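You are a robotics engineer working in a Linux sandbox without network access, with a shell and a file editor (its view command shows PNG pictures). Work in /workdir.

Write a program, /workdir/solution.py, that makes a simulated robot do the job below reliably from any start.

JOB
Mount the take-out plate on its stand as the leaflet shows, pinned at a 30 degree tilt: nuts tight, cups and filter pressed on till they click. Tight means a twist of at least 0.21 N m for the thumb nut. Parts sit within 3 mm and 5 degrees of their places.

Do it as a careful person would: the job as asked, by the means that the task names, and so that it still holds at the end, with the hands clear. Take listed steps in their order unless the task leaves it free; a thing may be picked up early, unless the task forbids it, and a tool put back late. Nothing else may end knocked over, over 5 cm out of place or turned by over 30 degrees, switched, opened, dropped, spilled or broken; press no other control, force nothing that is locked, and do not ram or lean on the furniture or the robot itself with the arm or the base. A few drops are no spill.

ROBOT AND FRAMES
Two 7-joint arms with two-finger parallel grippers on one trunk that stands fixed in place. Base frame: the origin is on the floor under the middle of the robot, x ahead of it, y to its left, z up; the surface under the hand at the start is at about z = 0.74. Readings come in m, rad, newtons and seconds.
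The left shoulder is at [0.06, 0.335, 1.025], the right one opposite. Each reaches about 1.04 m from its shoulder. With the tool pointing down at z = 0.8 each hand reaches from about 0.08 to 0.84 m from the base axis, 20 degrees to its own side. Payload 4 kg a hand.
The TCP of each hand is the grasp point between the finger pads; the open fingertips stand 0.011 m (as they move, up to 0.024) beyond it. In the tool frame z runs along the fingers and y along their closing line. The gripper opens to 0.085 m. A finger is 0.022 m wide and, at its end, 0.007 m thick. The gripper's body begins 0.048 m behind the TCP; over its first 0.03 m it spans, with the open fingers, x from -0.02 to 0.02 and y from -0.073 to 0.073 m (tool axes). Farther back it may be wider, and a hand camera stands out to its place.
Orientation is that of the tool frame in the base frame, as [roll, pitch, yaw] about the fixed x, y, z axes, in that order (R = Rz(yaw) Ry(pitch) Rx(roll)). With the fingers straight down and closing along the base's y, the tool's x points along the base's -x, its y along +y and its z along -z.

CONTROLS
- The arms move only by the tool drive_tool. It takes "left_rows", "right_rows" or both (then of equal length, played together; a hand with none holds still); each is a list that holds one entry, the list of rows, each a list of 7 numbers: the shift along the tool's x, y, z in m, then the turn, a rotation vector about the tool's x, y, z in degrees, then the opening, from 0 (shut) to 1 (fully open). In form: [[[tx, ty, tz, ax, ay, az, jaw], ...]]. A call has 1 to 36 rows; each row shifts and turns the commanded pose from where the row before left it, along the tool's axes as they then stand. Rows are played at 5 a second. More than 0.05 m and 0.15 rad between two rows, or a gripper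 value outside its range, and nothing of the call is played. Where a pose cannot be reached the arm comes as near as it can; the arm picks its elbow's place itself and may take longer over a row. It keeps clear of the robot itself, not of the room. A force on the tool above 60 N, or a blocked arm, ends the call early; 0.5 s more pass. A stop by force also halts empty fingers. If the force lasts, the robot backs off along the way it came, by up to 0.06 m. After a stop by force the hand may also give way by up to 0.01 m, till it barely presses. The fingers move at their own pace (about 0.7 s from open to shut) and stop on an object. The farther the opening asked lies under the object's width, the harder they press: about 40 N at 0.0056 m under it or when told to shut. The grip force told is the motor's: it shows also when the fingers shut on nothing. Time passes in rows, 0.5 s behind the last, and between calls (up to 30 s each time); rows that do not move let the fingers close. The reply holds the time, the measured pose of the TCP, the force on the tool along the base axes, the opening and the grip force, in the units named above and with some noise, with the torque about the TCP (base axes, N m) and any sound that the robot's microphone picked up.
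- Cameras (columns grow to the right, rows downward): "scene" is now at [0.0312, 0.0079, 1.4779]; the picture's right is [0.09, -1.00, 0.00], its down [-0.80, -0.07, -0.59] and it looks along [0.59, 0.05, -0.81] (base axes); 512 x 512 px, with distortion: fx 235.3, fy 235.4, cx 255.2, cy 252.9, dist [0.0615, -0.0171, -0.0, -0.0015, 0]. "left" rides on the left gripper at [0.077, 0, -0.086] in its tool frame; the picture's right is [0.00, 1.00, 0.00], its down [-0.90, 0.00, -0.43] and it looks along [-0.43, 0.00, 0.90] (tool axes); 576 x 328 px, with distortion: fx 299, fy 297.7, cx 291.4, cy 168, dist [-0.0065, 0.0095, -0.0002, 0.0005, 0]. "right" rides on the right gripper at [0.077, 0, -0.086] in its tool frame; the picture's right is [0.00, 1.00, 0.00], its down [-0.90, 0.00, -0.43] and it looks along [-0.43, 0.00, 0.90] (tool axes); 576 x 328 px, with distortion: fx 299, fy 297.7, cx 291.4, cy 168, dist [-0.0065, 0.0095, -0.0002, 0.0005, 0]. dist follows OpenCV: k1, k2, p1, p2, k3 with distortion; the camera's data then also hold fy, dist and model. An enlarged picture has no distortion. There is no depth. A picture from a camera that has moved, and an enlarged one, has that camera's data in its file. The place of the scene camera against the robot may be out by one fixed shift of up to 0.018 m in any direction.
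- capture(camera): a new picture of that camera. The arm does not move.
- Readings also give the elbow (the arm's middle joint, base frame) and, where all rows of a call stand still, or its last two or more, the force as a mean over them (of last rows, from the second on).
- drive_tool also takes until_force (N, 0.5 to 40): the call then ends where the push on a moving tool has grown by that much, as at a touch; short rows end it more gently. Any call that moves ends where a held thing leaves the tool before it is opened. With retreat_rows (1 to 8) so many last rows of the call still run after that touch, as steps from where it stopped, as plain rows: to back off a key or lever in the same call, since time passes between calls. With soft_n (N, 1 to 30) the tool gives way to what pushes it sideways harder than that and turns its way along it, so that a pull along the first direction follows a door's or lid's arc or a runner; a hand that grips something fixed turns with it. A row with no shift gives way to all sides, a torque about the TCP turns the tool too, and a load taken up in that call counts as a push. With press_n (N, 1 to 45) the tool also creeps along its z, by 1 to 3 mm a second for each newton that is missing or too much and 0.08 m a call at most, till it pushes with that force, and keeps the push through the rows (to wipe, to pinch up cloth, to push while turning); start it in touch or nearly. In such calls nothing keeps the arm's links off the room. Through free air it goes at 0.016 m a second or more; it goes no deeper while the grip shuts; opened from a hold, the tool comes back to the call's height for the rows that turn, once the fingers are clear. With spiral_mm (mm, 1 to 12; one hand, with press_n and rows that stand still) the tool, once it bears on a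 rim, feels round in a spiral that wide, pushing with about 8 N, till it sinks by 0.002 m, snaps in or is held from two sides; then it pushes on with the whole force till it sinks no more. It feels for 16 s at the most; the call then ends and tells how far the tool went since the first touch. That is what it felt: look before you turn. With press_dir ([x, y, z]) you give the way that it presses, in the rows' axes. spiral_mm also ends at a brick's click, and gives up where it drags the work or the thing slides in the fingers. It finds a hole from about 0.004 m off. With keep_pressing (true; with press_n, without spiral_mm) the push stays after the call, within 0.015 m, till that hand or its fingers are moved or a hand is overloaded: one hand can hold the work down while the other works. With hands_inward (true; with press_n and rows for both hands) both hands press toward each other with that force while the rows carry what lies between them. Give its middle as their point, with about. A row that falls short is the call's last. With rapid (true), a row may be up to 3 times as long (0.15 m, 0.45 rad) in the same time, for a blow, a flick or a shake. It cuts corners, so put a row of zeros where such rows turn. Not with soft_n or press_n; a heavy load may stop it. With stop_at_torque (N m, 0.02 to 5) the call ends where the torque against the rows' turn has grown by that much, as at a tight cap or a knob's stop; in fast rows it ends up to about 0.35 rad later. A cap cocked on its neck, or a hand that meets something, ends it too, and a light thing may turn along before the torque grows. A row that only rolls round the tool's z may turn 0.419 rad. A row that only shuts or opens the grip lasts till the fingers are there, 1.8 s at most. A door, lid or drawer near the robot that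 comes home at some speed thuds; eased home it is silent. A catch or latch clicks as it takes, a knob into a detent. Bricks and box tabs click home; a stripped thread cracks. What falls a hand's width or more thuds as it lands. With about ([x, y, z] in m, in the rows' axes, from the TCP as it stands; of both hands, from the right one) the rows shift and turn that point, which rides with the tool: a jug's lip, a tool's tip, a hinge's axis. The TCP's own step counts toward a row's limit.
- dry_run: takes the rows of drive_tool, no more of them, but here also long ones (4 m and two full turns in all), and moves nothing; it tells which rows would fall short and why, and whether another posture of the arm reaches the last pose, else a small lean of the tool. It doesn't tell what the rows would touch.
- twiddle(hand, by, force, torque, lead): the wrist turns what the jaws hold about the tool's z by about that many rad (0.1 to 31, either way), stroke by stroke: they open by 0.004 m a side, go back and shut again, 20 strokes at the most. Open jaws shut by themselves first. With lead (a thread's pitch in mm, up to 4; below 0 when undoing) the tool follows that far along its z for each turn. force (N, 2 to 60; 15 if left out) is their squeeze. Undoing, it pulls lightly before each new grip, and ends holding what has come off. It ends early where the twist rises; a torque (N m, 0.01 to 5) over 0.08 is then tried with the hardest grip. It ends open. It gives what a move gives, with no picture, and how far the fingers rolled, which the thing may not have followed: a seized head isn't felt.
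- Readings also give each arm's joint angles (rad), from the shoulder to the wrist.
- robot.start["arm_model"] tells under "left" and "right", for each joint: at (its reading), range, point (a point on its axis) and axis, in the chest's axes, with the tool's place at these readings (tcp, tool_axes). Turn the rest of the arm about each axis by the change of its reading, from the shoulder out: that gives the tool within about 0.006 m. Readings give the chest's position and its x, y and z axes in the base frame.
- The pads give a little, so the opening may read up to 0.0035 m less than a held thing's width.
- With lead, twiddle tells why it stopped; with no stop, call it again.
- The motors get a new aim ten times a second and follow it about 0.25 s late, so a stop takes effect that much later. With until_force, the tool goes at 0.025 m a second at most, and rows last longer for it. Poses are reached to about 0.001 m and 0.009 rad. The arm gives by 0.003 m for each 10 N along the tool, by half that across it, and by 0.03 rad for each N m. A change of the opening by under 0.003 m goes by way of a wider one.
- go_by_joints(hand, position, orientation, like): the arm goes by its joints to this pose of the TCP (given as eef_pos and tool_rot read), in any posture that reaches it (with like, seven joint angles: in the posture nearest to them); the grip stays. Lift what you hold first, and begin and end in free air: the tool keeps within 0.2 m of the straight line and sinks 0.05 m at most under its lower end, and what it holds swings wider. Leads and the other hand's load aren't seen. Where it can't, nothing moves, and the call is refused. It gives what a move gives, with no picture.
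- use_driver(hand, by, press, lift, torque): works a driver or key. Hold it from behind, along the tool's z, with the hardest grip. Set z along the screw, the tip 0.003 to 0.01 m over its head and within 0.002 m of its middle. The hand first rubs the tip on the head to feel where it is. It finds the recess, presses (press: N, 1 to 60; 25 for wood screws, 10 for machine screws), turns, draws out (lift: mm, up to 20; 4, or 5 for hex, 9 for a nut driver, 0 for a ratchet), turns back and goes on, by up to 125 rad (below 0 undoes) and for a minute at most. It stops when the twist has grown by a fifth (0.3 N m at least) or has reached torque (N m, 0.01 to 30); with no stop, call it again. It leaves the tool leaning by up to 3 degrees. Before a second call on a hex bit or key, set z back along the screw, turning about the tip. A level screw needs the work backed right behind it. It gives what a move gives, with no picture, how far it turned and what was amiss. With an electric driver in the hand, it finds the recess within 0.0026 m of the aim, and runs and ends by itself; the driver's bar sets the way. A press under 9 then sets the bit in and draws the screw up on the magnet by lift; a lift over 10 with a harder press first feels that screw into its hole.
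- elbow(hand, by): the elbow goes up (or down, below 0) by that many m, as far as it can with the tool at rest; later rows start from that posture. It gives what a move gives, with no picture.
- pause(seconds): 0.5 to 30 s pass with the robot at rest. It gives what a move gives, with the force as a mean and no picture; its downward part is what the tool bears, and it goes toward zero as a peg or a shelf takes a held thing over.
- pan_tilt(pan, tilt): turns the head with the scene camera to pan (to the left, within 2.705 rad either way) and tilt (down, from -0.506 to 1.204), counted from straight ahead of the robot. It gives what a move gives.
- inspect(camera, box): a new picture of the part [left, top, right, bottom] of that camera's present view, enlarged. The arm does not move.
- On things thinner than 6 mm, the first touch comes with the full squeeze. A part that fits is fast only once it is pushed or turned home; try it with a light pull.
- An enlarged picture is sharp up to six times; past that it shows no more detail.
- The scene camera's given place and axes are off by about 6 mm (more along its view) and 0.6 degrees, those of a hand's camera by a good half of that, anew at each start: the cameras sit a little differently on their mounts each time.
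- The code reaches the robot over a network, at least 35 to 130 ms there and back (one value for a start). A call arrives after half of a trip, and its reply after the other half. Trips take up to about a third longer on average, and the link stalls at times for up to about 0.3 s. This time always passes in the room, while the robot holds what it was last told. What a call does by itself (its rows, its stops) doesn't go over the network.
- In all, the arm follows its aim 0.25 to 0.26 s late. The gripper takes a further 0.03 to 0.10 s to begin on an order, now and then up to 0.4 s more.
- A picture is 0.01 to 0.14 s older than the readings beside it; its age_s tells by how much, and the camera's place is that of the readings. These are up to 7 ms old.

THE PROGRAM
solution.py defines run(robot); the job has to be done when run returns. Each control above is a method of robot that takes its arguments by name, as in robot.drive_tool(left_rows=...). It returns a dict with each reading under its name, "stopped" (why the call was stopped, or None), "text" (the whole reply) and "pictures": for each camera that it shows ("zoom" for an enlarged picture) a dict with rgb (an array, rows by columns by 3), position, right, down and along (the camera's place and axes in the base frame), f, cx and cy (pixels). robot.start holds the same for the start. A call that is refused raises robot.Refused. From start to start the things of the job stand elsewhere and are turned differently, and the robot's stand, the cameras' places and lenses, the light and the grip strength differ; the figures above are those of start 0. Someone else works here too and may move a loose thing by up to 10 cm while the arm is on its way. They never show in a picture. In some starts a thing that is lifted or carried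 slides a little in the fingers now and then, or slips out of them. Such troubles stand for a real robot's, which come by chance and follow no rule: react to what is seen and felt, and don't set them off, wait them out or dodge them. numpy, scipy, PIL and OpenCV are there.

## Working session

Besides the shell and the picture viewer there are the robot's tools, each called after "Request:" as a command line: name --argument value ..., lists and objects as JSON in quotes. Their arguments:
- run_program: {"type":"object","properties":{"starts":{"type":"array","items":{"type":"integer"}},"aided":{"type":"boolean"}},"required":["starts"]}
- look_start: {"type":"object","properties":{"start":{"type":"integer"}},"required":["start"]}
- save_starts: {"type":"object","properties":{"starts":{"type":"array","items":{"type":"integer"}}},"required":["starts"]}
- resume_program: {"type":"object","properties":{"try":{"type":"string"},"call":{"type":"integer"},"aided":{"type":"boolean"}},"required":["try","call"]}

Start 0 reads:
time: 0.0
left_eef_pos: [0.428, 0.1679, 1.1045]
left_tool_rot: [3.142, 0.0, -3.142]
left_ft_force: [-0.3, -0.2, -0.2]
left_wrist_torque: [0.02, 0.03, 0.0]
left_finger_gap: 0.0849
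left_gripper_force: 0.1
left_joint angles: [-0.024, 0.26, -0.586, 1.414, 0.143, 1.51, 2.587]
left_elbow: [0.167, 0.3402, 1.4342]
right_eef_pos: [0.4421, -0.1262, 1.1372]
right_tool_rot: [-3.142, 0.0, -3.142]
right_ft_force: [0.3, -0.2, -0.3]
right_wrist_torque: [0.01, 0.02, 0.0]
right_finger_gap: 0.0852
right_gripper_force: 0.0
right_joint angles: [0.223, 0.314, -0.396, 1.215, 0.12, 1.635, 2.548]
right_elbow: [0.1843, -0.3087, 1.4256]
chest position: [0.0, 0.0001, 1.0247]
chest axes: [[1.0, 0.0, 0.0], [0.0, 1.0, 0.0], [0.0, 0.0, 1.0]]
head pan, tilt: [0.091, 0.937]
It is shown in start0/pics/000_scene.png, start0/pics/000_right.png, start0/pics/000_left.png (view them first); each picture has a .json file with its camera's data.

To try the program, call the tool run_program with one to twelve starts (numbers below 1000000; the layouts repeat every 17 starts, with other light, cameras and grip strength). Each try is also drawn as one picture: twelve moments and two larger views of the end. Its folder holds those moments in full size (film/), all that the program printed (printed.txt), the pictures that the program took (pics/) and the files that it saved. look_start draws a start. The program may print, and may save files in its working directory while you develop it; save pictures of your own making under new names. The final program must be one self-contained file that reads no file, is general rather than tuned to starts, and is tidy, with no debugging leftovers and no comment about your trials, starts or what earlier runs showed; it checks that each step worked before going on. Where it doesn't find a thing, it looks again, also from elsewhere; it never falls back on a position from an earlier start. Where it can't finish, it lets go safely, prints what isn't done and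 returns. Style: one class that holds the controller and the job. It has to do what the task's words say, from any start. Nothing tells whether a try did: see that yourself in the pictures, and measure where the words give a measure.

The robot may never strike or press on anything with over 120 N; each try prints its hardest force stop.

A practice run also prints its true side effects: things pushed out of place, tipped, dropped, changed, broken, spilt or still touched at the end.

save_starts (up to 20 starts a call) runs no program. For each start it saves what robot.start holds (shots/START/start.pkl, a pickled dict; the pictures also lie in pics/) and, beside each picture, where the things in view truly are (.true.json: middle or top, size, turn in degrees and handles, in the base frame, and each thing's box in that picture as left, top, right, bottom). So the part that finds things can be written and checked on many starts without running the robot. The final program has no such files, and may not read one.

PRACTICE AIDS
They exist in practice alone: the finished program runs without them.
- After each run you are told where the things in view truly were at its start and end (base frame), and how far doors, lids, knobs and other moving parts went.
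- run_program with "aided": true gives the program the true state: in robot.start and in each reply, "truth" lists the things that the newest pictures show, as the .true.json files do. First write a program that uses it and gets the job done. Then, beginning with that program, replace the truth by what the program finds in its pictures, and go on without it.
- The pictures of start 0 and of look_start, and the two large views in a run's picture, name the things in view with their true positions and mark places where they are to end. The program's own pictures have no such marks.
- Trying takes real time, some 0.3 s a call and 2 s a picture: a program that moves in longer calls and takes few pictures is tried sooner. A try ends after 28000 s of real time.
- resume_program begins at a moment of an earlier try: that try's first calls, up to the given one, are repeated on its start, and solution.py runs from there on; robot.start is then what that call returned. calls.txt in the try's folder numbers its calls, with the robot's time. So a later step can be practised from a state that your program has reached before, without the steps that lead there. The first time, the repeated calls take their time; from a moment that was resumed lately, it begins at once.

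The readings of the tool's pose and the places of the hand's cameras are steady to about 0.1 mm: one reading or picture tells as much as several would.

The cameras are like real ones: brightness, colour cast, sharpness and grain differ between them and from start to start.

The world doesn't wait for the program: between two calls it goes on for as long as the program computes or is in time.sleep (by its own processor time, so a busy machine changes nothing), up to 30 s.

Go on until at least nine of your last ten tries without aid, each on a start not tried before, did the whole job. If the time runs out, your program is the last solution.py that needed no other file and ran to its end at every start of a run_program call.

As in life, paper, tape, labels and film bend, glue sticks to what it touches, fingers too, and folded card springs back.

```bash
cd /workdir; ls -laR . | head -50; for f in start0/pics/*.json; do echo $f; cat $f; echo; done; nproc; free -g; python3 -c "import cv2, scipy, numpy; print(cv2.__version__, scipy.__version__, numpy.__version__)"
```

```text
.:
total 16
drwxr-xr-x  4 agent agent 4096 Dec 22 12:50 .
drwxr-xr-x 22 root  root  4096 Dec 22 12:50 ..
drwxr-xr-x  2 agent agent 4096 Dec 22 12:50 pics
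drwxr-xr-x  3 agent agent 4096 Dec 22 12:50 start0

./pics:
total 8
drwxr-xr-x 2 agent agent 4096 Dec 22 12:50 .
drwxr-xr-x 4 agent agent 4096 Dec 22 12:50 ..

./start0:
total 12
drwxr-xr-x 3 agent agent 4096 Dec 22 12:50 .
drwxr-xr-x 4 agent agent 4096 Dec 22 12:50 ..
drwxr-xr-x 2 agent agent 4096 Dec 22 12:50 pics

./start0/pics:
total 800
drwxr-xr-x 2 agent agent   4096 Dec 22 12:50 .
drwxr-xr-x 3 agent agent   4096 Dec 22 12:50 ..
-rw-r--r-- 1 agent agent    275 Jan  1  1970 000_left.json
-rw-r--r-- 1 agent agent 231825 Jan  1  1970 000_left.png
-rw-r--r-- 1 agent agent    275 Jan  1  1970 000_right.json
-rw-r--r-- 1 agent agent 237742 Jan  1  1970 000_right.png
-rw-r--r-- 1 agent agent    273 Jan  1  1970 000_scene.json
-rw-r--r-- 1 agent agent 322067 Jan  1  1970 000_scene.png
start0/pics/000_left.json
{"position": [0.3506, 0.1677, 1.1907], "right": [-0.0002, 1.0, -0.0011], "down": [0.9027, 0.0007, 0.4304], "along": [0.4304, -0.001, -0.9027], "f": 299.0, "cx": 291.4, "cy": 168.0, "fy": 297.7, "dist": [-0.0065, 0.0095, -0.0002, 0.0005, 0], "model": "radial", "age_s": 0.101}
start0/pics/000_right.json
{"position": [0.3657, -0.1261, 1.222], "right": [-0.0006, 1.0, -0.0013], "down": [0.9026, 0.001, 0.4305], "along": [0.4305, -0.0009, -0.9026], "f": 299.0, "cx": 291.4, "cy": 168.0, "fy": 297.7, "dist": [-0.0065, 0.0095, -0.0002, 0.0005, 0], "model": "radial", "age_s": 0.102}
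start0/pics/000_scene.json
{"position": [0.0312, 0.0079, 1.4779], "right": [0.0905, -0.9959, 0.0], "down": [-0.8023, -0.0729, -0.5924], "along": [0.59, 0.0536, -0.8056], "f": 235.3, "cx": 255.2, "cy": 252.9, "fy": 235.4, "dist": [0.0615, -0.0171, -0.0, -0.0015, 0], "model": "radial", "age_s": 0.128}
2
               total        used        free      shared  buff/cache   available
Mem:               3           0           3           0           0           3
Swap:              0           0           0
4.12.0 1.16.1 2.3.5
```

View /workdir/start0/pics/000_scene.png

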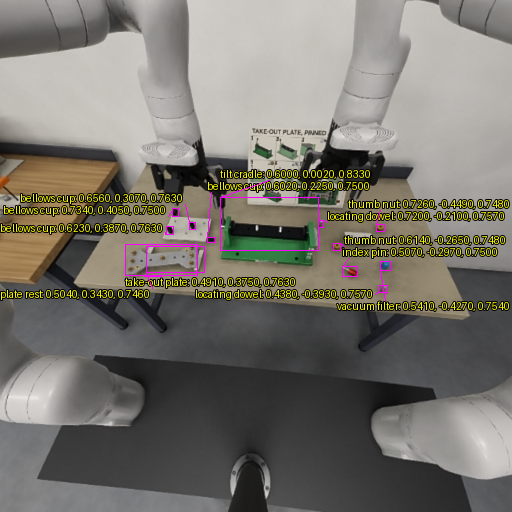

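View /workdir/start0/pics/000_right.png

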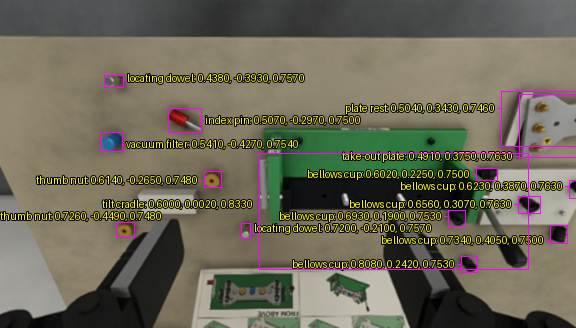

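View /workdir/start0/pics/000_left.png

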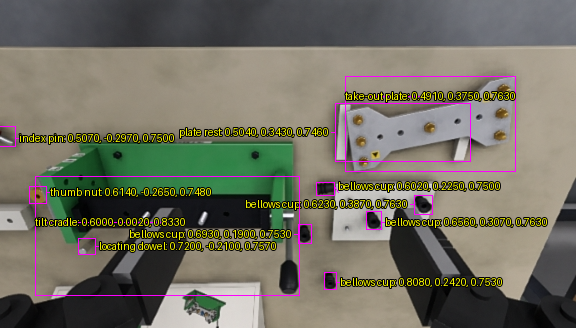

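Request:
save_starts --starts '[0,1,2,3,4,5,6,7,8,9,10,11,12,13,14,15,16]'

```text
shots/0: start.pkl, pics/000_scene.true.json, pics/000_right.true.json, pics/000_left.true.json
shots/1: start.pkl, pics/000_scene.true.json, pics/000_right.true.json, pics/000_left.true.json
shots/2: start.pkl, pics/000_scene.true.json, pics/000_right.true.json, pics/000_left.true.json
shots/3: start.pkl, pics/000_scene.true.json, pics/000_right.true.json, pics/000_left.true.json
shots/4: start.pkl, pics/000_scene.true.json, pics/000_right.true.json, pics/000_left.true.json
shots/5: start.pkl, pics/000_scene.true.json, pics/000_right.true.json, pics/000_left.true.json
shots/6: start.pkl, pics/000_scene.true.json, pics/000_right.true.json, pics/000_left.true.json
shots/7: start.pkl, pics/000_scene.true.json, pics/000_right.true.json, pics/000_left.true.json
shots/8: start.pkl, pics/000_scene.true.json, pics/000_right.true.json, pics/000_left.true.json
shots/9: start.pkl, pics/000_scene.true.json, pics/000_right.true.json, pics/000_left.true.json
shots/10: start.pkl, pics/000_scene.true.json, pics/000_right.true.json, pics/000_left.true.json
shots/11: start.pkl, pics/000_scene.true.json, pics/000_right.true.json, pics/000_left.true.json
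shots/12: start.pkl, pics/000_scene.true.json, pics/000_right.true.json, pics/000_left.true.json
shots/13: start.pkl, pics/000_scene.true.json, pics/000_right.true.json, pics/000_left.true.json
shots/14: start.pkl, pics/000_scene.true.json, pics/000_right.true.json, pics/000_left.true.json
shots/15: start.pkl, pics/000_scene.true.json, pics/000_right.true.json, pics/000_left.true.json
shots/16: start.pkl, pics/000_scene.true.json, pics/000_right.true.json, pics/000_left.true.json
```

Request:
look_start --start 1

```text
time: 0.0
left_eef_pos: [0.4815, 0.2517, 1.0512]
left_tool_rot: [-3.138, 0.0, -3.142]
left_ft_force: [-0.7, 0.0, -0.4]
left_wrist_torque: [0.01, 0.0, -0.03]
left_finger_gap: 0.0854
left_gripper_force: 0.0
left_joint angles: [-0.232, 0.349, -0.585, 1.478, 0.192, 1.37, 2.779]
left_elbow: [0.1959, 0.369, 1.42]
right_eef_pos: [0.4382, -0.1401, 1.1046]
right_tool_rot: [3.141, 0.0, -3.142]
right_ft_force: [0.6, -0.4, 0.6]
right_wrist_torque: [0.02, -0.04, 0.01]
right_finger_gap: 0.0851
right_gripper_force: 0.0
right_joint angles: [0.075, 0.311, -0.555, 1.349, 0.161, 1.529, 2.527]
right_elbow: [0.1857, -0.3272, 1.4269]
chest position: [0.0, 0.0, 1.0249]
chest axes: [[1.0, 0.0004, 0.0], [-0.0004, 1.0, 0.0], [0.0, 0.0, 1.0]]
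head pan, tilt: [0.065, 0.824]
pictures: runs/002_start1/pics/000_scene.png, runs/002_start1/pics/000_right.png, runs/002_start1/pics/000_left.png
```

```bash
cd /workdir; ls shots/0/pics; python3 -c "
import json,pickle
d=json.load(open('shots/0/pics/000_scene.true.json'))
print(type(d))
for t in (d if isinstance(d,list) else d.items()): print(t)
s=pickle.load(open('shots/0/start.pkl','rb'))
for k,v in s.items():
    if k!='pictures': print(k, v)
print({k:{kk:(vv if kk!='rgb' else vv.shape) for kk,vv in v.items()} for k,v in s['pictures'].items()})
"; cat shots/0/pics/000_left.true.json
```

```text
000_left.json
000_left.png
000_left.true.json
000_right.json
000_right.png
000_right.true.json
000_scene.json
000_scene.png
000_scene.true.json
<class 'dict'>
('time_s', 0.0)
('things', [{'name': 'take-out plate', 'centre': [0.491, 0.375, 0.763], 'size': [0.238, 0.1, 0.022], 'yaw': 102.0, 'tilt': 0, 'foot_top_z': [0.752, 0.774], 'box': [125, 244, 197, 275]}, {'name': 'locating dowel', 'centre': [0.438, -0.393, 0.757], 'size': [0.014, 0.014, 0.035], 'yaw': 22.0, 'tilt': 0, 'foot_top_z': [0.74, 0.775], 'box': [379, 285, 387, 292]}, {'name': 'locating dowel', 'centre': [0.72, -0.21, 0.757], 'size': [0.014, 0.014, 0.035], 'yaw': -126.0, 'tilt': 0, 'foot_top_z': [0.74, 0.775], 'box': [318, 220, 323, 227]}, {'name': 'index pin', 'centre': [0.507, -0.297, 0.75], 'size': [0.02, 0.02, 0.053], 'yaw': 154.0, 'tilt': 90, 'foot_top_z': [0.74, 0.76], 'box': [342, 266, 357, 276]}, {'name': 'bellows cup', 'centre': [0.623, 0.387, 0.763], 'size': [0.022, 0.022, 0.027], 'yaw': -90.0, 'tilt': 0, 'foot_top_z': [0.75, 0.777], 'box': [166, 226, 173, 234]}, {'name': 'bellows cup', 'centre': [0.734, 0.405, 0.75], 'size': [0.022, 0.022, 0.027], 'yaw': 96.0, 'tilt': 90, 'foot_top_z': [0.736, 0.764],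 'box': [172, 208, 178, 216]}, {'name': 'bellows cup', 'centre': [0.656, 0.307, 0.763], 'size': [0.022, 0.022, 0.027], 'yaw': 101.0, 'tilt': 0, 'foot_top_z': [0.75, 0.777], 'box': [189, 222, 195, 229]}, {'name': 'bellows cup', 'centre': [0.808, 0.242, 0.753], 'size': [0.022, 0.022, 0.027], 'yaw': 85.0, 'tilt': 0, 'foot_top_z': [0.74, 0.767]}, {'name': 'bellows cup', 'centre': [0.602, 0.225, 0.75], 'size': [0.022, 0.022, 0.027], 'yaw': 9.0, 'tilt': 90, 'foot_top_z': [0.736, 0.764], 'box': [207, 237, 215, 242]}, {'name': 'bellows cup', 'centre': [0.693, 0.19, 0.753], 'size': [0.022, 0.022, 0.027], 'yaw': 159.0, 'tilt': 0, 'foot_top_z': [0.74, 0.767]}, {'name': 'thumb nut', 'centre': [0.614, -0.265, 0.748], 'size': [0.028, 0.028, 0.017], 'yaw': 172.0, 'tilt': 0, 'foot_top_z': [0.74, 0.757], 'box': [333, 243, 340, 250]}, {'name': 'thumb nut', 'centre': [0.726, -0.449, 0.748], 'size': [0.028, 0.028, 0.017], 'yaw': -11.0, 'tilt': 0, 'foot_top_z': [0.74, 0.757], 'box': [376, 224, 384, 231]}, {'name': 'vacuum filter', 'centre': [0.541, -0.427, 0.754], 'size': [0.022, 0.022, 0.028], 'yaw': -139.0, 'tilt': 0, 'foot_top_z': [0.74, 0.768], 'box': [380, 261, 390, 270]}, {'name': 'tilt cradle', 'centre': [0.6, 0.002, 0.833], 'handles': [[0.63, 0.165, 0.92]], 'moves': 'turns', 'axis': [0.0, -1.0, 0.0], 'pivot': [0.6, 0.0, 0.835], 'now': -0.0, 'shut_open': [0.0, 60.0], 'box': [220, 197, 318, 250]}, {'name': 'plate rest', 'centre': [0.504, 0.343, 0.746], 'size': [0.206, 0.09, 0.012], 'yaw': -90.0, 'tilt': 0, 'foot_top_z': [0.74, 0.752], 'box': [146, 246, 204, 272]}])
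stopped None
text time: 0.0
left_eef_pos: [0.428, 0.1679, 1.1045]
left_tool_rot: [3.142, 0.0, -3.142]
left_ft_force: [-0.3, -0.2, -0.2]
left_wrist_torque: [0.02, 0.03, 0.0]
left_finger_gap: 0.0849
left_gripper_force: 0.1
left_joint angles: [-0.024, 0.26, -0.586, 1.414, 0.143, 1.51, 2.587]
left_elbow: [0.167, 0.3402, 1.4342]
right_eef_pos: [0.4421, -0.1262, 1.1372]
right_tool_rot: [-3.142, 0.0, -3.142]
right_ft_force: [0.3, -0.2, -0.3]
right_wrist_torque: [0.01, 0.02, 0.0]
right_finger_gap: 0.0852
right_gripper_force: 0.0
right_joint angles: [0.223, 0.314, -0.396, 1.215, 0.12, 1.635, 2.548]
right_elbow: [0.1843, -0.3087, 1.4256]
chest position: [0.0, 0.0001, 1.0247]
chest axes: [[1.0, 0.0, 0.0], [0.0, 1.0, 0.0], [0.0, 0.0, 1.0]]
head pan, tilt: [0.091, 0.937]
time 0.0
left_eef_pos [0.428, 0.1679, 1.1045]
left_tool_rot [3.142, 0.0, -3.142]
left_ft_force [-0.3, -0.2, -0.2]
left_wrist_torque [0.02, 0.03, 0.0]
left_finger_gap 0.0849
left_gripper_force 0.1
left_joint angles [-0.024, 0.26, -0.586, 1.414, 0.143, 1.51, 2.587]
left_elbow [0.167, 0.3402, 1.4342]
right_eef_pos [0.4421, -0.1262, 1.1372]
right_tool_rot [-3.142, 0.0, -3.142]
right_ft_force [0.3, -0.2, -0.3]
right_wrist_torque [0.01, 0.02, 0.0]
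right_finger_gap 0.0852
right_gripper_force 0.0
right_joint angles [0.223, 0.314, -0.396, 1.215, 0.12, 1.635, 2.548]
right_elbow [0.1843, -0.3087, 1.4256]
chest position [0.0, 0.0001, 1.0247]
chest axes [[1.0, 0.0, 0.0], [0.0, 1.0, 0.0], [0.0, 0.0, 1.0]]
head pan, tilt [0.091, 0.937]
arm_model {'left': {'at': [-0.02356, 0.26058, -0.58556, 1.41354, 0.14329, 1.51006, 2.58658], 'range': [[-3.05433, 3.05433], [-2.19911, 2.19911], [-3.05433, 3.05433], [0.03491, 2.53073], [-3.05433, 3.05433], [-2.04204, 2.04204], [-3.05433, 3.05433]], 'point': [[0.06, 0.33, -0.1284], [0.0599, 0.3354, 0.0], [0.1139, 0.343, 0.2033], [0.1648, 0.3389, 0.4075], [0.3384, 0.2239, 0.3957], [0.4281, 0.168, 0.3893], [0.428, 0.1679, 0.2218]], 'axis': [[0.0, 0.0, -1.0], [-0.0236, 0.9997, 0.0], [0.2576, 0.0061, 0.9662], [0.5142, 0.8458, -0.1424], [0.8483, -0.526, -0.0607], [0.5269, 0.8499, 0.0001], [0.0001, 0.0001, -1.0]], 'slides': [False, False, False, False, False, False, False], 'tcp': [0.4281, 0.1679, 0.0798], 'tool_axes': [[-1.0, 0.0001, -0.0001], [0.0001, 1.0, 0.0001], [0.0001, 0.0001, -1.0]]}, 'right': {'at': [0.22375, 0.31451, -0.39584, 1.21423, 0.11973, 1.63502, 2.54748], 'range': [[-3.05433, 3.05433], [-2.19911, 2.19911], [-3.05433, 3.05433], [0.03491, 2.53073], [-3.05433, 3.05433], [-2.04204, 2.04204], [-3.05433, 3.05433]], 'point': [[0.06, -0.33, -0.1284], [0.0612, -0.3352, 0.0], [0.1261, -0.327, 0.2001], [0.186, -0.3074, 0.4009], [0.3547, -0.1857, 0.415], [0.4422, -0.1264, 0.4219], [0.4421, -0.1262, 0.2544]], 'axis': [[0.0, 0.0, 1.0], [-0.2219, 0.9751, 0.0], [-0.3017, -0.0687, -0.9509], [-0.5622, 0.8183, 0.1193], [-0.8269, -0.5587, -0.0644], [-0.5599, 0.8286, 0.0001], [-0.0001, -0.0002, 1.0]], 'slides': [False, False, False, False, False, False, False], 'tcp': [0.4421, -0.1262, 0.1124], 'tool_axes':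 [[-1.0, -0.0001, -0.0001], [-0.0001, 1.0, 0.0002], [0.0001, 0.0002, -1.0]]}}
{'scene': {'position': array([0.0312, 0.0079, 1.4779]), 'right': array([ 0.0905, -0.9959,  0.    ]), 'down': array([-0.8023, -0.0729, -0.5924]), 'along': array([ 0.59  ,  0.0536, -0.8056]), 'f': 235.3, 'cx': 255.2, 'cy': 252.9, 'fy': 235.4, 'dist': array([ 0.0615, -0.0171, -0.    , -0.0015,  0.    ]), 'model': 'radial', 'age_s': 0.128, 'rgb': (512, 512, 3)}, 'right': {'position': array([ 0.3657, -0.1261,  1.222 ]), 'right': array([-6.0e-04,  1.0e+00, -1.3e-03]), 'down': array([0.9026, 0.001 , 0.4305]), 'along': array([ 4.305e-01, -9.000e-04, -9.026e-01]), 'f': 299.0, 'cx': 291.4, 'cy': 168.0, 'fy': 297.7, 'dist': array([-0.0065,  0.0095, -0.0002,  0.0005,  0.    ]), 'model': 'radial', 'age_s': 0.102, 'rgb': (328, 576, 3)}, 'left': {'position': array([0.3506, 0.1677, 1.1907]), 'right': array([-2.0e-04,  1.0e+00, -1.1e-03]), 'down': array([9.027e-01, 7.000e-04, 4.304e-01]), 'along': array([ 0.4304, -0.001 , -0.9027]), 'f': 299.0, 'cx': 291.4, 'cy': 168.0, 'fy': 297.7, 'dist': array([-0.0065,  0.0095, -0.0002,  0.0005,  0.    ]), 'model': 'radial', 'age_s': 0.101, 'rgb': (328, 576, 3)}}
{"time_s": 0.0, "things": [{"name": "take-out plate", "centre": [0.491, 0.375, 0.763], "size": [0.238, 0.1, 0.022], "yaw": 102.0, "tilt": 0, "foot_top_z": [0.752, 0.774], "box": [345, 76, 515, 171]}, {"name": "locating dowel", "centre": [0.438, -0.393, 0.757], "size": [0.014, 0.014, 0.035], "yaw": 22.0, "tilt": 0, "foot_top_z": [0.74, 0.775]}, {"name": "locating dowel", "centre": [0.72, -0.21, 0.757], "size": [0.014, 0.014, 0.035], "yaw": -126.0, "tilt": 0, "foot_top_z": [0.74, 0.775], "box": [78, 238, 95, 254]}, {"name": "index pin", "centre": [0.507, -0.297, 0.75], "size": [0.02, 0.02, 0.053], "yaw": 154.0, "tilt":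 90, "foot_top_z": [0.74, 0.76], "box": [-9, 126, 15, 146]}, {"name": "bellows cup", "centre": [0.623, 0.387, 0.763], "size": [0.022, 0.022, 0.027], "yaw": -90.0, "tilt": 0, "foot_top_z": [0.75, 0.777], "box": [414, 195, 432, 214]}, {"name": "bellows cup", "centre": [0.734, 0.405, 0.75], "size": [0.022, 0.022, 0.027], "yaw": 96.0, "tilt": 90, "foot_top_z": [0.736, 0.764]}, {"name": "bellows cup", "centre": [0.656, 0.307, 0.763], "size": [0.022, 0.022, 0.027], "yaw": 101.0, "tilt": 0, "foot_top_z": [0.75, 0.777], "box": [366, 211, 381, 229]}, {"name": "bellows cup", "centre": [0.808, 0.242, 0.753], "size": [0.022, 0.022, 0.027], "yaw": 85.0, "tilt": 0, "foot_top_z": [0.74, 0.767], "box": [324, 272, 336, 289]}, {"name": "bellows cup", "centre": [0.602, 0.225, 0.75], "size": [0.022, 0.022, 0.027], "yaw": 9.0, "tilt": 90, "foot_top_z": [0.736, 0.764], "box": [316, 182, 334, 195]}, {"name": "bellows cup", "centre": [0.693, 0.19, 0.753], "size": [0.022, 0.022, 0.027], "yaw": 159.0, "tilt": 0, "foot_top_z": [0.74, 0.767], "box": [298, 224, 311, 243]}, {"name": "thumb nut", "centre": [0.614, -0.265, 0.748], "size": [0.028, 0.028, 0.017], "yaw": 172.0, "tilt": 0, "foot_top_z": [0.74, 0.757], "box": [29, 186, 46, 203]}, {"name": "thumb nut", "centre": [0.726, -0.449, 0.748], "size": [0.028, 0.028, 0.017], "yaw": -11.0, "tilt": 0, "foot_top_z": [0.74, 0.757]}, {"name": "vacuum filter", "centre": [0.541, -0.427, 0.754], "size": [0.022, 0.022, 0.028], "yaw": -139.0, "tilt": 0, "foot_top_z": [0.74, 0.768]}, {"name": "tilt cradle", "centre": [0.6, 0.002, 0.833], "handles": [[0.63, 0.165, 0.92]], "moves": "turns", "axis": [0.0, -1.0, 0.0], "pivot": [0.6, 0.0, 0.835], "now": -0.0, "shut_open": [0.0, 60.0], "box": [35, 176, 299, 295]}, {"name": "plate rest", "centre": [0.504, 0.343, 0.746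], "size": [0.206, 0.09, 0.012], "yaw": -90.0, "tilt": 0, "foot_top_z": [0.74, 0.752], "box": [335, 103, 470, 161]}]}
```

View /workdir/runs/002_start1/pics/000_scene.png

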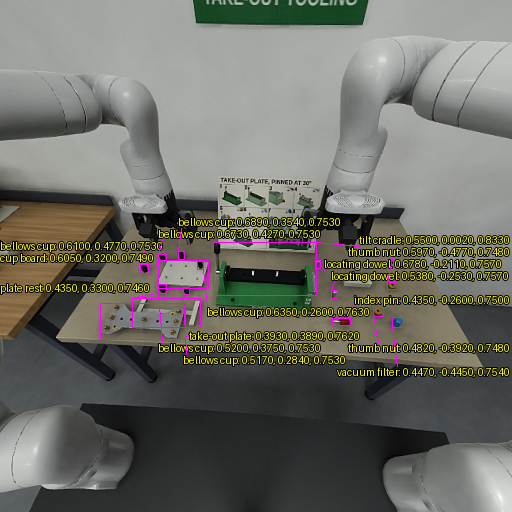

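```bash
cd /workdir; cat > truths.py <<'E'
import json,sys
def truth(s):
    seen={}
    for c in ['scene','left','right']:
        d=json.load(open(f'shots/{s}/pics/000_{c}.true.json'))
        for t in d['things']:
            seen[(t['name'],tuple(t.get('centre',t.get('top'))))]=t
    return sorted(seen.values(), key=lambda t:t['name'])
if __name__=='__main__':
  for s in range(17):
    print('---',s)
    for t in truth(s):
        if 'moves' in t: print('  ',t['name'],t['centre'],t['handles'],t['axis'],t['pivot'],t['now'])
        else: print('  ',t['name'],t['centre'],t['yaw'],t['tilt'], t['size'] if t['name'] not in ('bellows cup','thumb nut','locating dowel','index pin','vacuum filter','take-out plate','plate rest') else '')
E
python3 truths.py
```

```text
--- 0
   bellows cup [0.623, 0.387, 0.763] -90.0 0 
   bellows cup [0.734, 0.405, 0.75] 96.0 90 
   bellows cup [0.656, 0.307, 0.763] 101.0 0 
   bellows cup [0.808, 0.242, 0.753] 85.0 0 
   bellows cup [0.602, 0.225, 0.75] 9.0 90 
   bellows cup [0.693, 0.19, 0.753] 159.0 0 
   index pin [0.507, -0.297, 0.75] 154.0 90 
   locating dowel [0.438, -0.393, 0.757] 22.0 0 
   locating dowel [0.72, -0.21, 0.757] -126.0 0 
   plate rest [0.504, 0.343, 0.746] -90.0 0 
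   take-out plate [0.491, 0.375, 0.763] 102.0 0 
   thumb nut [0.614, -0.265, 0.748] 172.0 0 
   thumb nut [0.726, -0.449, 0.748] -11.0 0 
   tilt cradle [0.6, 0.002, 0.833] [[0.63, 0.165, 0.92]] [0.0, -1.0, 0.0] [0.6, 0.0, 0.835] -0.0
   vacuum filter [0.541, -0.427, 0.754] -139.0 0 
--- 1
   bellows cup [0.61, 0.477, 0.753] 99.0 0 
   bellows cup [0.673, 0.427, 0.753] 40.0 0 
   bellows cup [0.52, 0.375, 0.753] -139.0 0 
   bellows cup [0.689, 0.354, 0.753] 176.0 0 
   bellows cup [0.517, 0.284, 0.753] 125.0 0 
   bellows cup [0.635, 0.26, 0.763] -90.0 0 
   cup board [0.605, 0.32, 0.749] -90.0 0 [0.17, 0.12, 0.018]
   index pin [0.435, -0.26, 0.75] -174.0 90 
   locating dowel [0.678, -0.211, 0.757] -74.0 0 
   locating dowel [0.538, -0.253, 0.757] 62.0 0 
   plate rest [0.435, 0.33, 0.746] -90.0 0 
   take-out plate [0.393, 0.389, 0.762] 91.0 5 
   thumb nut [0.482, -0.392, 0.748] -78.0 0 
   thumb nut [0.597, -0.477, 0.748] 10.0 0 
   tilt cradle [0.55, 0.002, 0.833] [[0.58, 0.165, 0.92]] [0.0, -1.0, 0.0] [0.55, 0.0, 0.835] -0.0
   vacuum filter [0.447, -0.445, 0.754] -91.0 0 
--- 2
   bellows cup [0.783, -0.13, 0.753] 14.0 0 
   bellows cup [0.797, -0.285, 0.763] 154.0 0 
   bellows cup [0.699, -0.428, 0.753] 52.0 0 
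   bellows cup [0.823, -0.499, 0.753] 87.0 0 
   bellows cup [0.664, -0.454, 0.753] -15.0 0 
   bellows cup [0.726, -0.393, 0.763] 36.0 0 
   index pin [0.319, -0.603, 0.75] 145.0 90 
   locating dowel [0.29, -0.888, 0.757] -179.0 0 
   plate rest [0.607, -0.17, 0.746] -134.0 0 
   take-out plate [0.607, -0.17, 0.763] -134.0 0 
   thumb nut [0.385, -0.743, 0.748] 145.0 0 
   tilt cradle [0.496, -0.494, 0.833] [[0.633, -0.4, 0.92]] [-0.71, -0.71, 0.0] [0.495, -0.495, 0.835] -0.0
   vacuum filter [0.149, -0.603, 0.754] -122.0 0 
--- 3
   bellows cup [0.479, 0.405, 0.753] -20.0 0 
   bellows cup [0.567, 0.432, 0.753] -91.0 0 
   bellows cup [0.53, 0.301, 0.763] 8.0 0 
   bellows cup [0.679, 0.328, 0.753] -169.0 0 
   bellows cup [0.432, 0.207, 0.753] 90.0 0 
   bellows cup [0.732, 0.272, 0.753] 52.0 0 
   cup board [0.555, 0.32, 0.749] -90.0 0 [0.17, 0.12, 0.018]
   index pin [0.338, -0.241, 0.75] -157.0 90 
   locating dowel [0.493, -0.359, 0.757] 63.0 0 
   locating dowel [0.607, -0.209, 0.757] -7.0 0 
   plate rest [0.38, 0.374, 0.746] -100.0 0 
   take-out plate [0.38, 0.374, 0.763] -100.0 0 
   thumb nut [0.504, -0.243, 0.748] -177.0 0 
   thumb nut [0.404, -0.443, 0.748] 21.0 0 
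   tilt cradle [0.5, 0.002, 0.833] [[0.53, 0.165, 0.92]] [0.0, -1.0, 0.0] [0.5, 0.0, 0.835] -0.0
   vacuum filter [0.319, -0.412, 0.754] -132.0 0 
--- 4
   bellows cup [0.54, 0.427, 0.763] -102.0 0 
   bellows cup [0.719, 0.416, 0.753] 23.0 0 
   bellows cup [0.552, 0.323, 0.763] -130.0 0 
   bellows cup [0.606, 0.335, 0.763] -84.0 0 
   bellows cup [0.487, 0.299, 0.763] 151.0 0 
   bellows cup [0.595, 0.22, 0.753] 157.0 0 
   cup board [0.557, 0.362, 0.749] -102.0 0 [0.17, 0.12, 0.018]
   index pin [0.439, -0.222, 0.75] -171.0 90 
   locating dowel [0.644, -0.245, 0.757] -136.0 0 
   locating dowel [0.402, -0.21, 0.757] 129.0 0 
   plate rest [0.377, 0.338, 0.746] -95.0 0 
   take-out plate [0.359, 0.328, 0.763] -93.0 0 
   thumb nut [0.56, -0.135, 0.748] -102.0 0 
   thumb nut [0.584, -0.405, 0.748] -92.0 0 
   tilt cradle [0.5, 0.052, 0.833] [[0.53, 0.215, 0.92]] [0.0, -1.0, 0.0] [0.5, 0.05, 0.835] -0.0
   vacuum filter [0.477, -0.399, 0.754] 8.0 0 
--- 5
   bellows cup [0.256, 0.69, 0.753] 143.0 0 
   bellows cup [0.248, 0.858, 0.753] 30.0 0 
   bellows cup [0.308, 0.635, 0.753] -170.0 0 
   bellows cup [0.335, 0.738, 0.763] 92.0 0 
   bellows cup [0.361, 0.555, 0.753] -71.0 0 
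   bellows cup [0.526, 0.711, 0.753] 172.0 0 
   cup board [0.343, 0.725, 0.749] -45.0 0 [0.17, 0.12, 0.018]
   index pin [0.658, 0.286, 0.75] -91.0 90 
   locating dowel [0.477, 0.295, 0.757] 136.0 0 
   plate rest [0.168, 0.623, 0.746] -35.0 0 
   take-out plate [0.16, 0.605, 0.763] -21.0 0 
   thumb nut [0.693, 0.206, 0.748] 26.0 0 
   thumb nut [0.918, 0.232, 0.748] 151.0 0 
   vacuum filter [0.744, 0.098, 0.754] -161.0 0 
--- 6
   bellows cup [0.496, 0.373, 0.763] 29.0 0 
   bellows cup [0.536, 0.445, 0.753] 129.0 0 
   bellows cup [0.523, 0.308, 0.763] -89.0 0 
   bellows cup [0.676, 0.37, 0.753] -161.0 0 
   bellows cup [0.524, 0.248, 0.763] -89.0 0 
   bellows cup [0.648, 0.316, 0.753] 45.0 0 
   cup board [0.553, 0.309, 0.749] -89.0 0 [0.17, 0.12, 0.018]
   index pin [0.512, -0.24, 0.75] 171.0 90 
   locating dowel [0.387, -0.218, 0.757] 124.0 0 
   locating dowel [0.658, -0.24, 0.757] 23.0 0 
   plate rest [0.38, 0.34, 0.746] -87.0 0 
   take-out plate [0.38, 0.34, 0.763] -87.0 0 
   thumb nut [0.567, -0.205, 0.748] 21.0 0 
   thumb nut [0.49, -0.358, 0.748] -118.0 0 
   tilt cradle [0.5, 0.002, 0.833] [[0.53, 0.165, 0.92]] [0.0, -1.0, 0.0] [0.5, 0.0, 0.835] -0.0
   vacuum filter [0.351, -0.376, 0.754] 161.0 0 
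--- 7
   bellows cup [0.634, 0.565, 0.753] -130.0 0 
   bellows cup [0.839, 0.464, 0.753] -60.0 0 
   bellows cup [0.592, 0.402, 0.763] 152.0 0 
   bellows cup [0.758, 0.439, 0.75] 73.0 90 
   bellows cup [0.629, 0.364, 0.763] 43.0 0 
   bellows cup [0.744, 0.348, 0.753] -56.0 0 
   cup board [0.638, 0.393, 0.749] -83.0 0 [0.17, 0.12, 0.018]
   index pin [0.464, -0.097, 0.75] -160.0 90 
   locating dowel [0.618, -0.146, 0.757] 175.0 0 
   locating dowel [0.806, -0.238, 0.757] 119.0 0 
   plate rest [0.475, 0.448, 0.746] -98.0 0 
   take-out plate [0.475, 0.448, 0.763] -98.0 0 
   thumb nut [0.558, -0.097, 0.748] 144.0 0 
   thumb nut [0.574, -0.241, 0.748] -3.0 0 
   tilt cradle [0.6, 0.102, 0.833] [[0.63, 0.265, 0.92]] [0.0, -1.0, 0.0] [0.6, 0.1, 0.835] -0.0
   vacuum filter [0.573, -0.312, 0.754] 4.0 0 
--- 8
   bellows cup [0.422, 0.452, 0.753] -180.0 0 
   bellows cup [0.558, 0.36, 0.753] -122.0 0 
   bellows cup [0.37, 0.284, 0.753] 74.0 0 
   bellows cup [0.5, 0.316, 0.763] 37.0 0 
   bellows cup [0.411, 0.273, 0.763] -172.0 0 
   bellows cup [0.571, 0.205, 0.753] 41.0 0 
   cup board [0.455, 0.32, 0.749] -90.0 0 [0.17, 0.12, 0.018]
   dowel holder [0.46, -0.35, 0.752] -90.0 0 [0.1, 0.04, 0.024]
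   index pin [0.26, -0.228, 0.75] 177.0 90 
   leaflet [0.724, -0.072, 0.873] -101.0 0 [0.42, 0.193, 0.265]
   locating dowel [0.353, -0.423, 0.757] -130.0 0 
   take-out plate [0.283, 0.351, 0.763] -86.0 0 
   thumb nut [0.335, -0.231, 0.748] 9.0 0 
   thumb nut [0.393, -0.347, 0.748] -118.0 0 
   tilt cradle [0.4, 0.002, 0.833] [[0.43, 0.165, 0.92]] [0.0, -1.0, 0.0] [0.4, 0.0, 0.835] -0.0
   vacuum filter [0.383, -0.225, 0.754] 95.0 0 
--- 9
   bellows cup [0.623, 0.5, 0.763] 120.0 0 
   bellows cup [0.845, 0.445, 0.753] 42.0 0 
   bellows cup [0.585, 0.427, 0.763] 144.0 0 
   bellows cup [0.817, 0.367, 0.753] -90.0 0 
   bellows cup [0.778, 0.223, 0.753] -22.0 0 
   bellows cup [0.703, 0.236, 0.753] -125.0 0 
   cup board [0.642, 0.43, 0.749] -85.0 0 [0.17, 0.12, 0.018]
   index pin [0.482, -0.152, 0.75] -160.0 90 
   locating dowel [0.647, -0.126, 0.757] 68.0 0 
   locating dowel [0.492, -0.007, 0.757] 116.0 0 
   plate rest [0.474, 0.393, 0.746] -102.0 0 
   take-out plate [0.461, 0.352, 0.761] -111.0 2 
   thumb nut [0.464, -0.223, 0.748] -51.0 0 
   thumb nut [0.554, -0.237, 0.748] 52.0 0 
   tilt cradle [0.6, 0.102, 0.833] [[0.63, 0.265, 0.92]] [0.0, -1.0, 0.0] [0.6, 0.1, 0.835] -0.0
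   vacuum filter [0.558, -0.373, 0.754] 168.0 0 
--- 10
   bellows cup [0.623, 0.409, 0.763] -72.0 0 
   bellows cup [0.691, 0.482, 0.75] -146.0 90 
   bellows cup [0.635, 0.365, 0.763] 42.0 0 
   bellows cup [0.802, 0.276, 0.753] -58.0 0 
   bellows cup [0.718, 0.128, 0.753] -129.0 0 
   bellows cup [0.709, 0.045, 0.753] 131.0 0 
   dowel holder [0.66, -0.35, 0.752] -90.0 0 [0.1, 0.04, 0.024]
   index pin [0.598, -0.237, 0.75] -141.0 90 
   locating dowel [0.601, -0.417, 0.757] -148.0 0 
   locating dowel [0.712, -0.174, 0.757] -123.0 0 
   plate rest [0.475, 0.343, 0.746] -81.0 0 
   take-out plate [0.502, 0.367, 0.763] -83.0 0 
   thumb nut [0.535, -0.219, 0.748] 11.0 0 
   thumb nut [0.667, -0.215, 0.748] -151.0 0 
   tilt cradle [0.6, 0.002, 0.833] [[0.63, 0.165, 0.92]] [0.0, -1.0, 0.0] [0.6, 0.0, 0.835] -0.0
   vacuum filter [0.518, -0.345, 0.754] -1.0 0 
--- 11
   bellows cup [0.577, 0.491, 0.753] -74.0 0 
   bellows cup [0.639, 0.466, 0.753] -41.0 0 
   bellows cup [0.555, 0.329, 0.753] 19.0 180 
   bellows cup [0.78, 0.326, 0.75] 59.0 90 
   bellows cup [0.633, 0.27, 0.763] -139.0 0 
   bellows cup [0.727, 0.159, 0.753] -4.0 0 
   cup board [0.655, 0.32, 0.749] -90.0 0 [0.17, 0.12, 0.018]
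   index pin [0.457, -0.185, 0.75] 148.0 90 
   locating dowel [0.458, -0.087, 0.757] 164.0 0 
   locating dowel [0.583, -0.413, 0.757] 42.0 0 
   plate rest [0.484, 0.325, 0.746] -72.0 0 
   take-out plate [0.495, 0.302, 0.763] -83.0 0 
   thumb nut [0.535, -0.284, 0.748] -52.0 0 
   thumb nut [0.756, -0.41, 0.748] 40.0 0 
   tilt cradle [0.6, 0.002, 0.833] [[0.63, 0.165, 0.92]] [0.0, -1.0, 0.0] [0.6, 0.0, 0.835] -0.0
   vacuum filter [0.438, -0.313, 0.754] 79.0 0 
--- 12
   bellows cup [0.489, 0.374, 0.75] -83.0 90 
   bellows cup [0.573, 0.509, 0.75] 167.0 90 
   bellows cup [0.564, 0.355, 0.763] 159.0 0 
   bellows cup [0.705, 0.321, 0.753] -117.0 0 
   bellows cup [0.576, 0.287, 0.763] 13.0 0 
   bellows cup [0.709, 0.25, 0.753] -46.0 0 
   dowel holder [0.61, -0.3, 0.752] -90.0 0 [0.1, 0.04, 0.024]
   index pin [0.427, -0.184, 0.75] -146.0 90 
   locating dowel [0.7, -0.331, 0.757] 3.0 0 
   locating dowel [0.648, -0.019, 0.757] 23.0 0 
   plate rest [0.405, 0.296, 0.746] -91.0 0 
   take-out plate [0.39, 0.317, 0.763] -101.0 0 
   thumb nut [0.6, -0.151, 0.748] -108.0 0 
   thumb nut [0.499, -0.443, 0.748] 178.0 0 
   tilt cradle [0.55, 0.052, 0.833] [[0.58, 0.215, 0.92]] [0.0, -1.0, 0.0] [0.55, 0.05, 0.835] -0.0
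   vacuum filter [0.465, -0.349, 0.754] -55.0 0 
--- 13
   bellows cup [0.791, -0.103, 0.753] 42.0 0 
   bellows cup [0.893, -0.403, 0.753] 56.0 0 
   bellows cup [0.773, -0.178, 0.753] -60.0 0 
   bellows cup [0.865, -0.382, 0.75] 40.0 90 
   bellows cup [0.672, -0.27, 0.753] -43.0 0 
   bellows cup [0.775, -0.358, 0.763] 38.0 0 
   dowel holder [0.325, -0.75, 0.752] -135.0 0 [0.1, 0.04, 0.024]
   index pin [0.31, -0.596, 0.75] 125.0 90 
   locating dowel [0.536, -0.602, 0.757] 120.0 0 
   locating dowel [0.49, -0.661, 0.757] -50.0 0 
   plate rest [0.666, -0.113, 0.746] -136.0 0 
   take-out plate [0.666, -0.113, 0.763] -136.0 0 
   thumb nut [0.204, -0.551, 0.748] -70.0 0 
   tilt cradle [0.532, -0.459, 0.833] [[0.668, -0.364, 0.92]] [-0.71, -0.71, 0.0] [0.53, -0.46, 0.835] -0.0
   vacuum filter [0.213, -0.639, 0.754] 73.0 0 
--- 14
   bellows cup [0.339, 0.621, 0.753] 140.0 0 
   bellows cup [0.436, 0.828, 0.753] -27.0 0 
   bellows cup [0.572, 0.576, 0.753] -145.0 0 
   bellows cup [0.506, 0.653, 0.753] 51.0 0 
   cup board [0.378, 0.689, 0.749] -45.0 0 [0.17, 0.12, 0.018]
   leaflet [0.696, 0.697, 0.873] -36.0 0 [0.42, 0.193, 0.265]
   locating dowel [0.455, 0.363, 0.757] -155.0 0 
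   take-out plate [0.231, 0.601, 0.763] -39.0 0 
   thumb nut [0.798, 0.102, 0.748] 163.0 0 
   thumb nut [1.003, 0.203, 0.748] 21.0 0 
   tilt cradle [0.565, 0.426, 0.833] [[0.47, 0.562, 0.92]] [0.71, -0.71, 0.0] [0.566, 0.424, 0.835] -0.0
   vacuum filter [0.905, 0.093, 0.754] -69.0 0 
--- 15
   bellows cup [0.721, 0.465, 0.753] 35.0 0 
   bellows cup [0.645, 0.444, 0.753] 151.0 0 
   bellows cup [0.568, 0.36, 0.753] -166.0 0 
   bellows cup [0.664, 0.372, 0.763] 91.0 0 
   bellows cup [0.596, 0.302, 0.763] -6.0 0 
   bellows cup [0.727, 0.193, 0.753] -46.0 0 
   index pin [0.497, -0.254, 0.75] -166.0 90 
   leaflet [0.816, -0.101, 0.873] -88.0 0 [0.42, 0.193, 0.265]
   locating dowel [0.656, -0.228, 0.757] 36.0 0 
   locating dowel [0.581, -0.331, 0.757] 11.0 0 
   plate rest [0.47, 0.32, 0.746] -83.0 0 
   take-out plate [0.47, 0.32, 0.763] -83.0 0 
   thumb nut [0.486, -0.193, 0.748] -96.0 0 
   thumb nut [0.59, -0.396, 0.748] -130.0 0 
   tilt cradle [0.6, 0.002, 0.833] [[0.63, 0.165, 0.92]] [0.0, -1.0, 0.0] [0.6, 0.0, 0.835] -0.0
   vacuum filter [0.471, -0.374, 0.754] -176.0 0 
--- 16
   bellows cup [0.694, 0.445, 0.753] -61.0 0 
   bellows cup [0.881, 0.382, 0.753] -119.0 0 
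   bellows cup [0.586, 0.269, 0.763] -77.0 0 
   bellows cup [0.588, 0.342, 0.763] 18.0 0 
   bellows cup [0.599, 0.21, 0.763] -77.0 0 
   bellows cup [0.707, 0.223, 0.75] 111.0 90 
   cup board [0.615, 0.275, 0.749] -77.0 0 [0.17, 0.12, 0.018]
   index pin [0.53, -0.211, 0.75] 151.0 90 
   locating dowel [0.576, -0.3, 0.757] -2.0 0 
   locating dowel [0.646, -0.255, 0.757] -153.0 0 
   plate rest [0.457, 0.283, 0.746] -92.0 0 
   take-out plate [0.457, 0.283, 0.763] -92.0 0 
   thumb nut [0.568, -0.373, 0.748] -180.0 0 
   thumb nut [0.6, -0.424, 0.748] -117.0 0 
   tilt cradle [0.6, 0.002, 0.833] [[0.63, 0.165, 0.92]] [0.0, -1.0, 0.0] [0.6, 0.0, 0.835] -0.0
   vacuum filter [0.487, -0.417, 0.754] 49.0 0 
```

```bash
cd /workdir; cat > solution.py <<'E'
import numpy as np, cv2, pickle
from scipy.spatial.transform import Rotation as Rot

def pose(r,h):
    return np.array(r[h+'_eef_pos']), Rot.from_euler('xyz', r[h+'_tool_rot']).as_matrix()
def rows(p,R,p2,R2,jaw,n=None):
    rv=Rot.from_matrix(R.T@R2).as_rotvec()
    if n is None: n=int(max(np.ceil(np.linalg.norm(p2-p)/0.045),np.ceil(np.linalg.norm(rv)/0.14),1))
    out=[];Rc=R
    for i in range(n):
        out.append(list(Rc.T@(p2-p)/n)+list(np.degrees(rv/n))+[jaw]); Rc=Rc@Rot.from_rotvec(rv/n).as_matrix()
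    return out
def run(robot):
    r=robot.start
    pl,Rl=pose(r,'left');pr,Rr=pose(r,'right')
    r=robot.drive_tool(left_rows=[rows(pl,Rl,np.array([0.3,0.55,1.1]),Rl,1,14)],right_rows=[rows(pr,Rr,np.array([0.3,-0.55,1.1]),Rr,1,14)])
    print(r['text']); print(r.keys()); print(r['pictures'].keys())
    r=robot.pan_tilt(pan=0.0,tilt=0.75); print(r['text'], r['pictures'].keys())
    r=robot.capture(camera='scene'); print(r['text'])
    pic=r['pictures']['scene']
    def px(p):
        d=np.array(p)-pic['position']; z=d@pic['along']
        return pic['cx']+pic['f']*(d@pic['right'])/z, pic['cy']+pic['f']*(d@pic['down'])/z
    def zoom(p,w,h=None):
        h=h or w
        u,v=px(p); u=int(u);v=int(v)
        r=robot.inspect(camera='scene',box=[u-w,v-h,u+w,v+h]); z=r['pictures']['zoom']
        print(r['text'],{k:(v if k!='rgb' else v.shape) for k,v in z.items()})
    zoom([0.83,-0.07,0.87],60)
    zoom([0.83,0.03,0.92],30)
    zoom([0.83,-0.17,0.92],30)
    zoom([0.83,0.03,0.80],30)
    zoom([0.83,-0.17,0.80],30)
    zoom([0.6,0.0,0.80],60)
    zoom([0.6,0.33,0.75],60)
    zoom([0.6,-0.33,0.75],60)
    zoom([0.6,-0.33,0.75],60,30)
    zoom([0.6,0,0.75],180,90)
E
```

```text
(no output)
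```

Request:
run_program --starts '[0]' --aided true

```text
start 0: the program ran to its end; ended at 8 s after 13 calls; force stops 0; side effects: none; picture: runs/003_start0/film.png
truly, at the start (base frame, m): take-out plate middle [0.491, 0.375, 0.763], turned 102.0 degrees; locating dowel middle [0.438, -0.393, 0.757], turned 22.0 degrees; locating dowel middle [0.72, -0.21, 0.757], turned -126.0 degrees; index pin middle [0.507, -0.297, 0.75], turned 154.0 degrees; bellows cup middle [0.623, 0.387, 0.763], turned -90.0 degrees; bellows cup middle [0.734, 0.405, 0.75], turned 96.0 degrees; bellows cup middle [0.656, 0.307, 0.763], turned 101.0 degrees; bellows cup middle [0.808, 0.242, 0.753], turned 85.0 degrees; bellows cup middle [0.602, 0.225, 0.75], turned 9.0 degrees; bellows cup middle [0.693, 0.19, 0.753], turned 159.0 degrees; thumb nut middle [0.614, -0.265, 0.748], turned 172.0 degrees; thumb nut middle [0.726, -0.449, 0.748], turned -11.0 degrees; vacuum filter middle [0.541, -0.427, 0.754], turned -139.0 degrees; tilt cradle middle [0.6, 0.002, 0.833], turned to -0.0 degrees (shut 0.0, open 60.0); plate rest middle [0.504, 0.343, 0.746], turned -90.0 degrees
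truly, at the end (base frame, m): take-out plate middle [0.491, 0.375, 0.763], turned 102.0 degrees; locating dowel middle [0.438, -0.393, 0.757], turned 22.0 degrees; locating dowel middle [0.72, -0.21, 0.757], turned -126.0 degrees; index pin middle [0.507, -0.297, 0.75], turned 154.0 degrees; bellows cup middle [0.623, 0.387, 0.763], turned -90.0 degrees; bellows cup middle [0.734, 0.405, 0.75], turned 96.0 degrees; bellows cup middle [0.656, 0.307, 0.763], turned 101.0 degrees; bellows cup middle [0.808, 0.242, 0.753], turned 85.0 degrees; bellows cup middle [0.602, 0.225, 0.75], turned 9.0 degrees; bellows cup middle [0.693, 0.19, 0.753], turned 159.0 degrees; thumb nut middle [0.614, -0.265, 0.748], turned 172.0 degrees; thumb nut middle [0.726, -0.449, 0.748], turned -11.0 degrees; vacuum filter middle [0.541, -0.427, 0.754], turned -139.0 degrees
truly, parts that move: tilt cradle turns from 0 (shut) to 60 (open) degrees: -0 at the start, -0 to -0 on the way, -0 at the end
 own {'position': array([ 4.4300e-02, -2.0000e-04,  1.4954e+00]), 'right': array([-0.0012, -1.    ,  0.    ]), 'down': array([-0.6821,  0.0008, -0.7313]), 'along': array([ 0.7313, -0.0009, -0.6821]), 'f': 2017.5, 'cx': -92.7, 'cy': 502.5, 'age_s': 0.123, 'rgb': (512, 512, 3)}
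8.54 times; it has an f, cx and cy of its own {'position': array([ 4.4300e-02, -2.0000e-04,  1.4954e+00]), 'right': array([-0.0012, -1.    ,  0.    ]), 'down': array([-0.6821,  0.0008, -0.7313]), 'along': array([ 0.7313, -0.0009, -0.6821]), 'f': 2009.7, 'cx': 317.0, 'cy': 314.7, 'age_s': 0.113, 'rgb': (512, 512, 3)}
8.54 times; it has an f, cx and cy of its own {'position': array([ 4.4300e-02, -2.0000e-04,  1.4954e+00]), 'right': array([-0.0012, -1.    ,  0.    ]), 'down': array([-0.6821,  0.0008, -0.7313]), 'along': array([ 0.7313, -0.0009, -0.6821]), 'f': 2009.7, 'cx': -65.9, 'cy': 314.7, 'age_s': 0.126, 'rgb': (512, 512, 3)}
4.29 times; it has an f, cx and cy of its own {'position': array([ 4.4300e-02, -2.0000e-04,  1.4954e+00]), 'right': array([-0.0012, -1.    ,  0.    ]), 'down': array([-0.6821,  0.0008, -0.7313]), 'along': array([ 0.7313, -0.0009, -0.6821]), 'f': 1008.8, 'cx': 260.5, 'cy': 111.6, 'age_s': 0.106, 'rgb': (512, 512, 3)}
4.31 times; it has an f, cx and cy of its own {'position': array([ 4.4300e-02, -2.0000e-04,  1.4954e+00]), 'right': array([-0.0012, -1.    ,  0.    ]), 'down': array([-0.6821,  0.0008, -0.7313]), 'along': array([ 0.7313, -0.0009, -0.6821]), 'f': 1014.7, 'cx': 615.3, 'cy': 77.0, 'age_s': 0.119, 'rgb': (512, 512, 3)}
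4.31 times; it has an f, cx and cy of its own {'position': array([ 4.4300e-02, -2.0000e-04,  1.4954e+00]), 'right': array([-0.0012, -1.    ,  0.    ]), 'down': array([-0.6821,  0.0008, -0.7313]), 'along': array([ 0.7313, -0.0009, -0.6821]), 'f': 1014.1, 'cx': -99.5, 'cy': 76.9, 'age_s': 0.109, 'rgb': (512, 512, 3)}
4.35 times; it has an f, cx and cy of its own {'position': array([ 4.4300e-02, -2.0000e-04,  1.4954e+00]), 'right': array([-0.0012, -1.    ,  0.    ]), 'down': array([-0.6821,  0.0008, -0.7313]), 'along': array([ 0.7313, -0.0009, -0.6821]), 'f': 1024.1, 'cx': -103.3, 'cy': 74.1, 'age_s': 0.122, 'rgb': (512, 512, 3)}
1.46 times; it has an f, cx and cy of its own {'position': array([ 4.4300e-02, -2.0000e-04,  1.4954e+00]), 'right': array([-0.0012, -1.    ,  0.    ]), 'down': array([-0.6821,  0.0008, -0.7313]), 'along': array([ 0.7313, -0.0009, -0.6821]), 'f': 344.7, 'cx': 256.8, 'cy': 195.8, 'age_s': 0.126, 'rgb': (512, 512, 3)}
```

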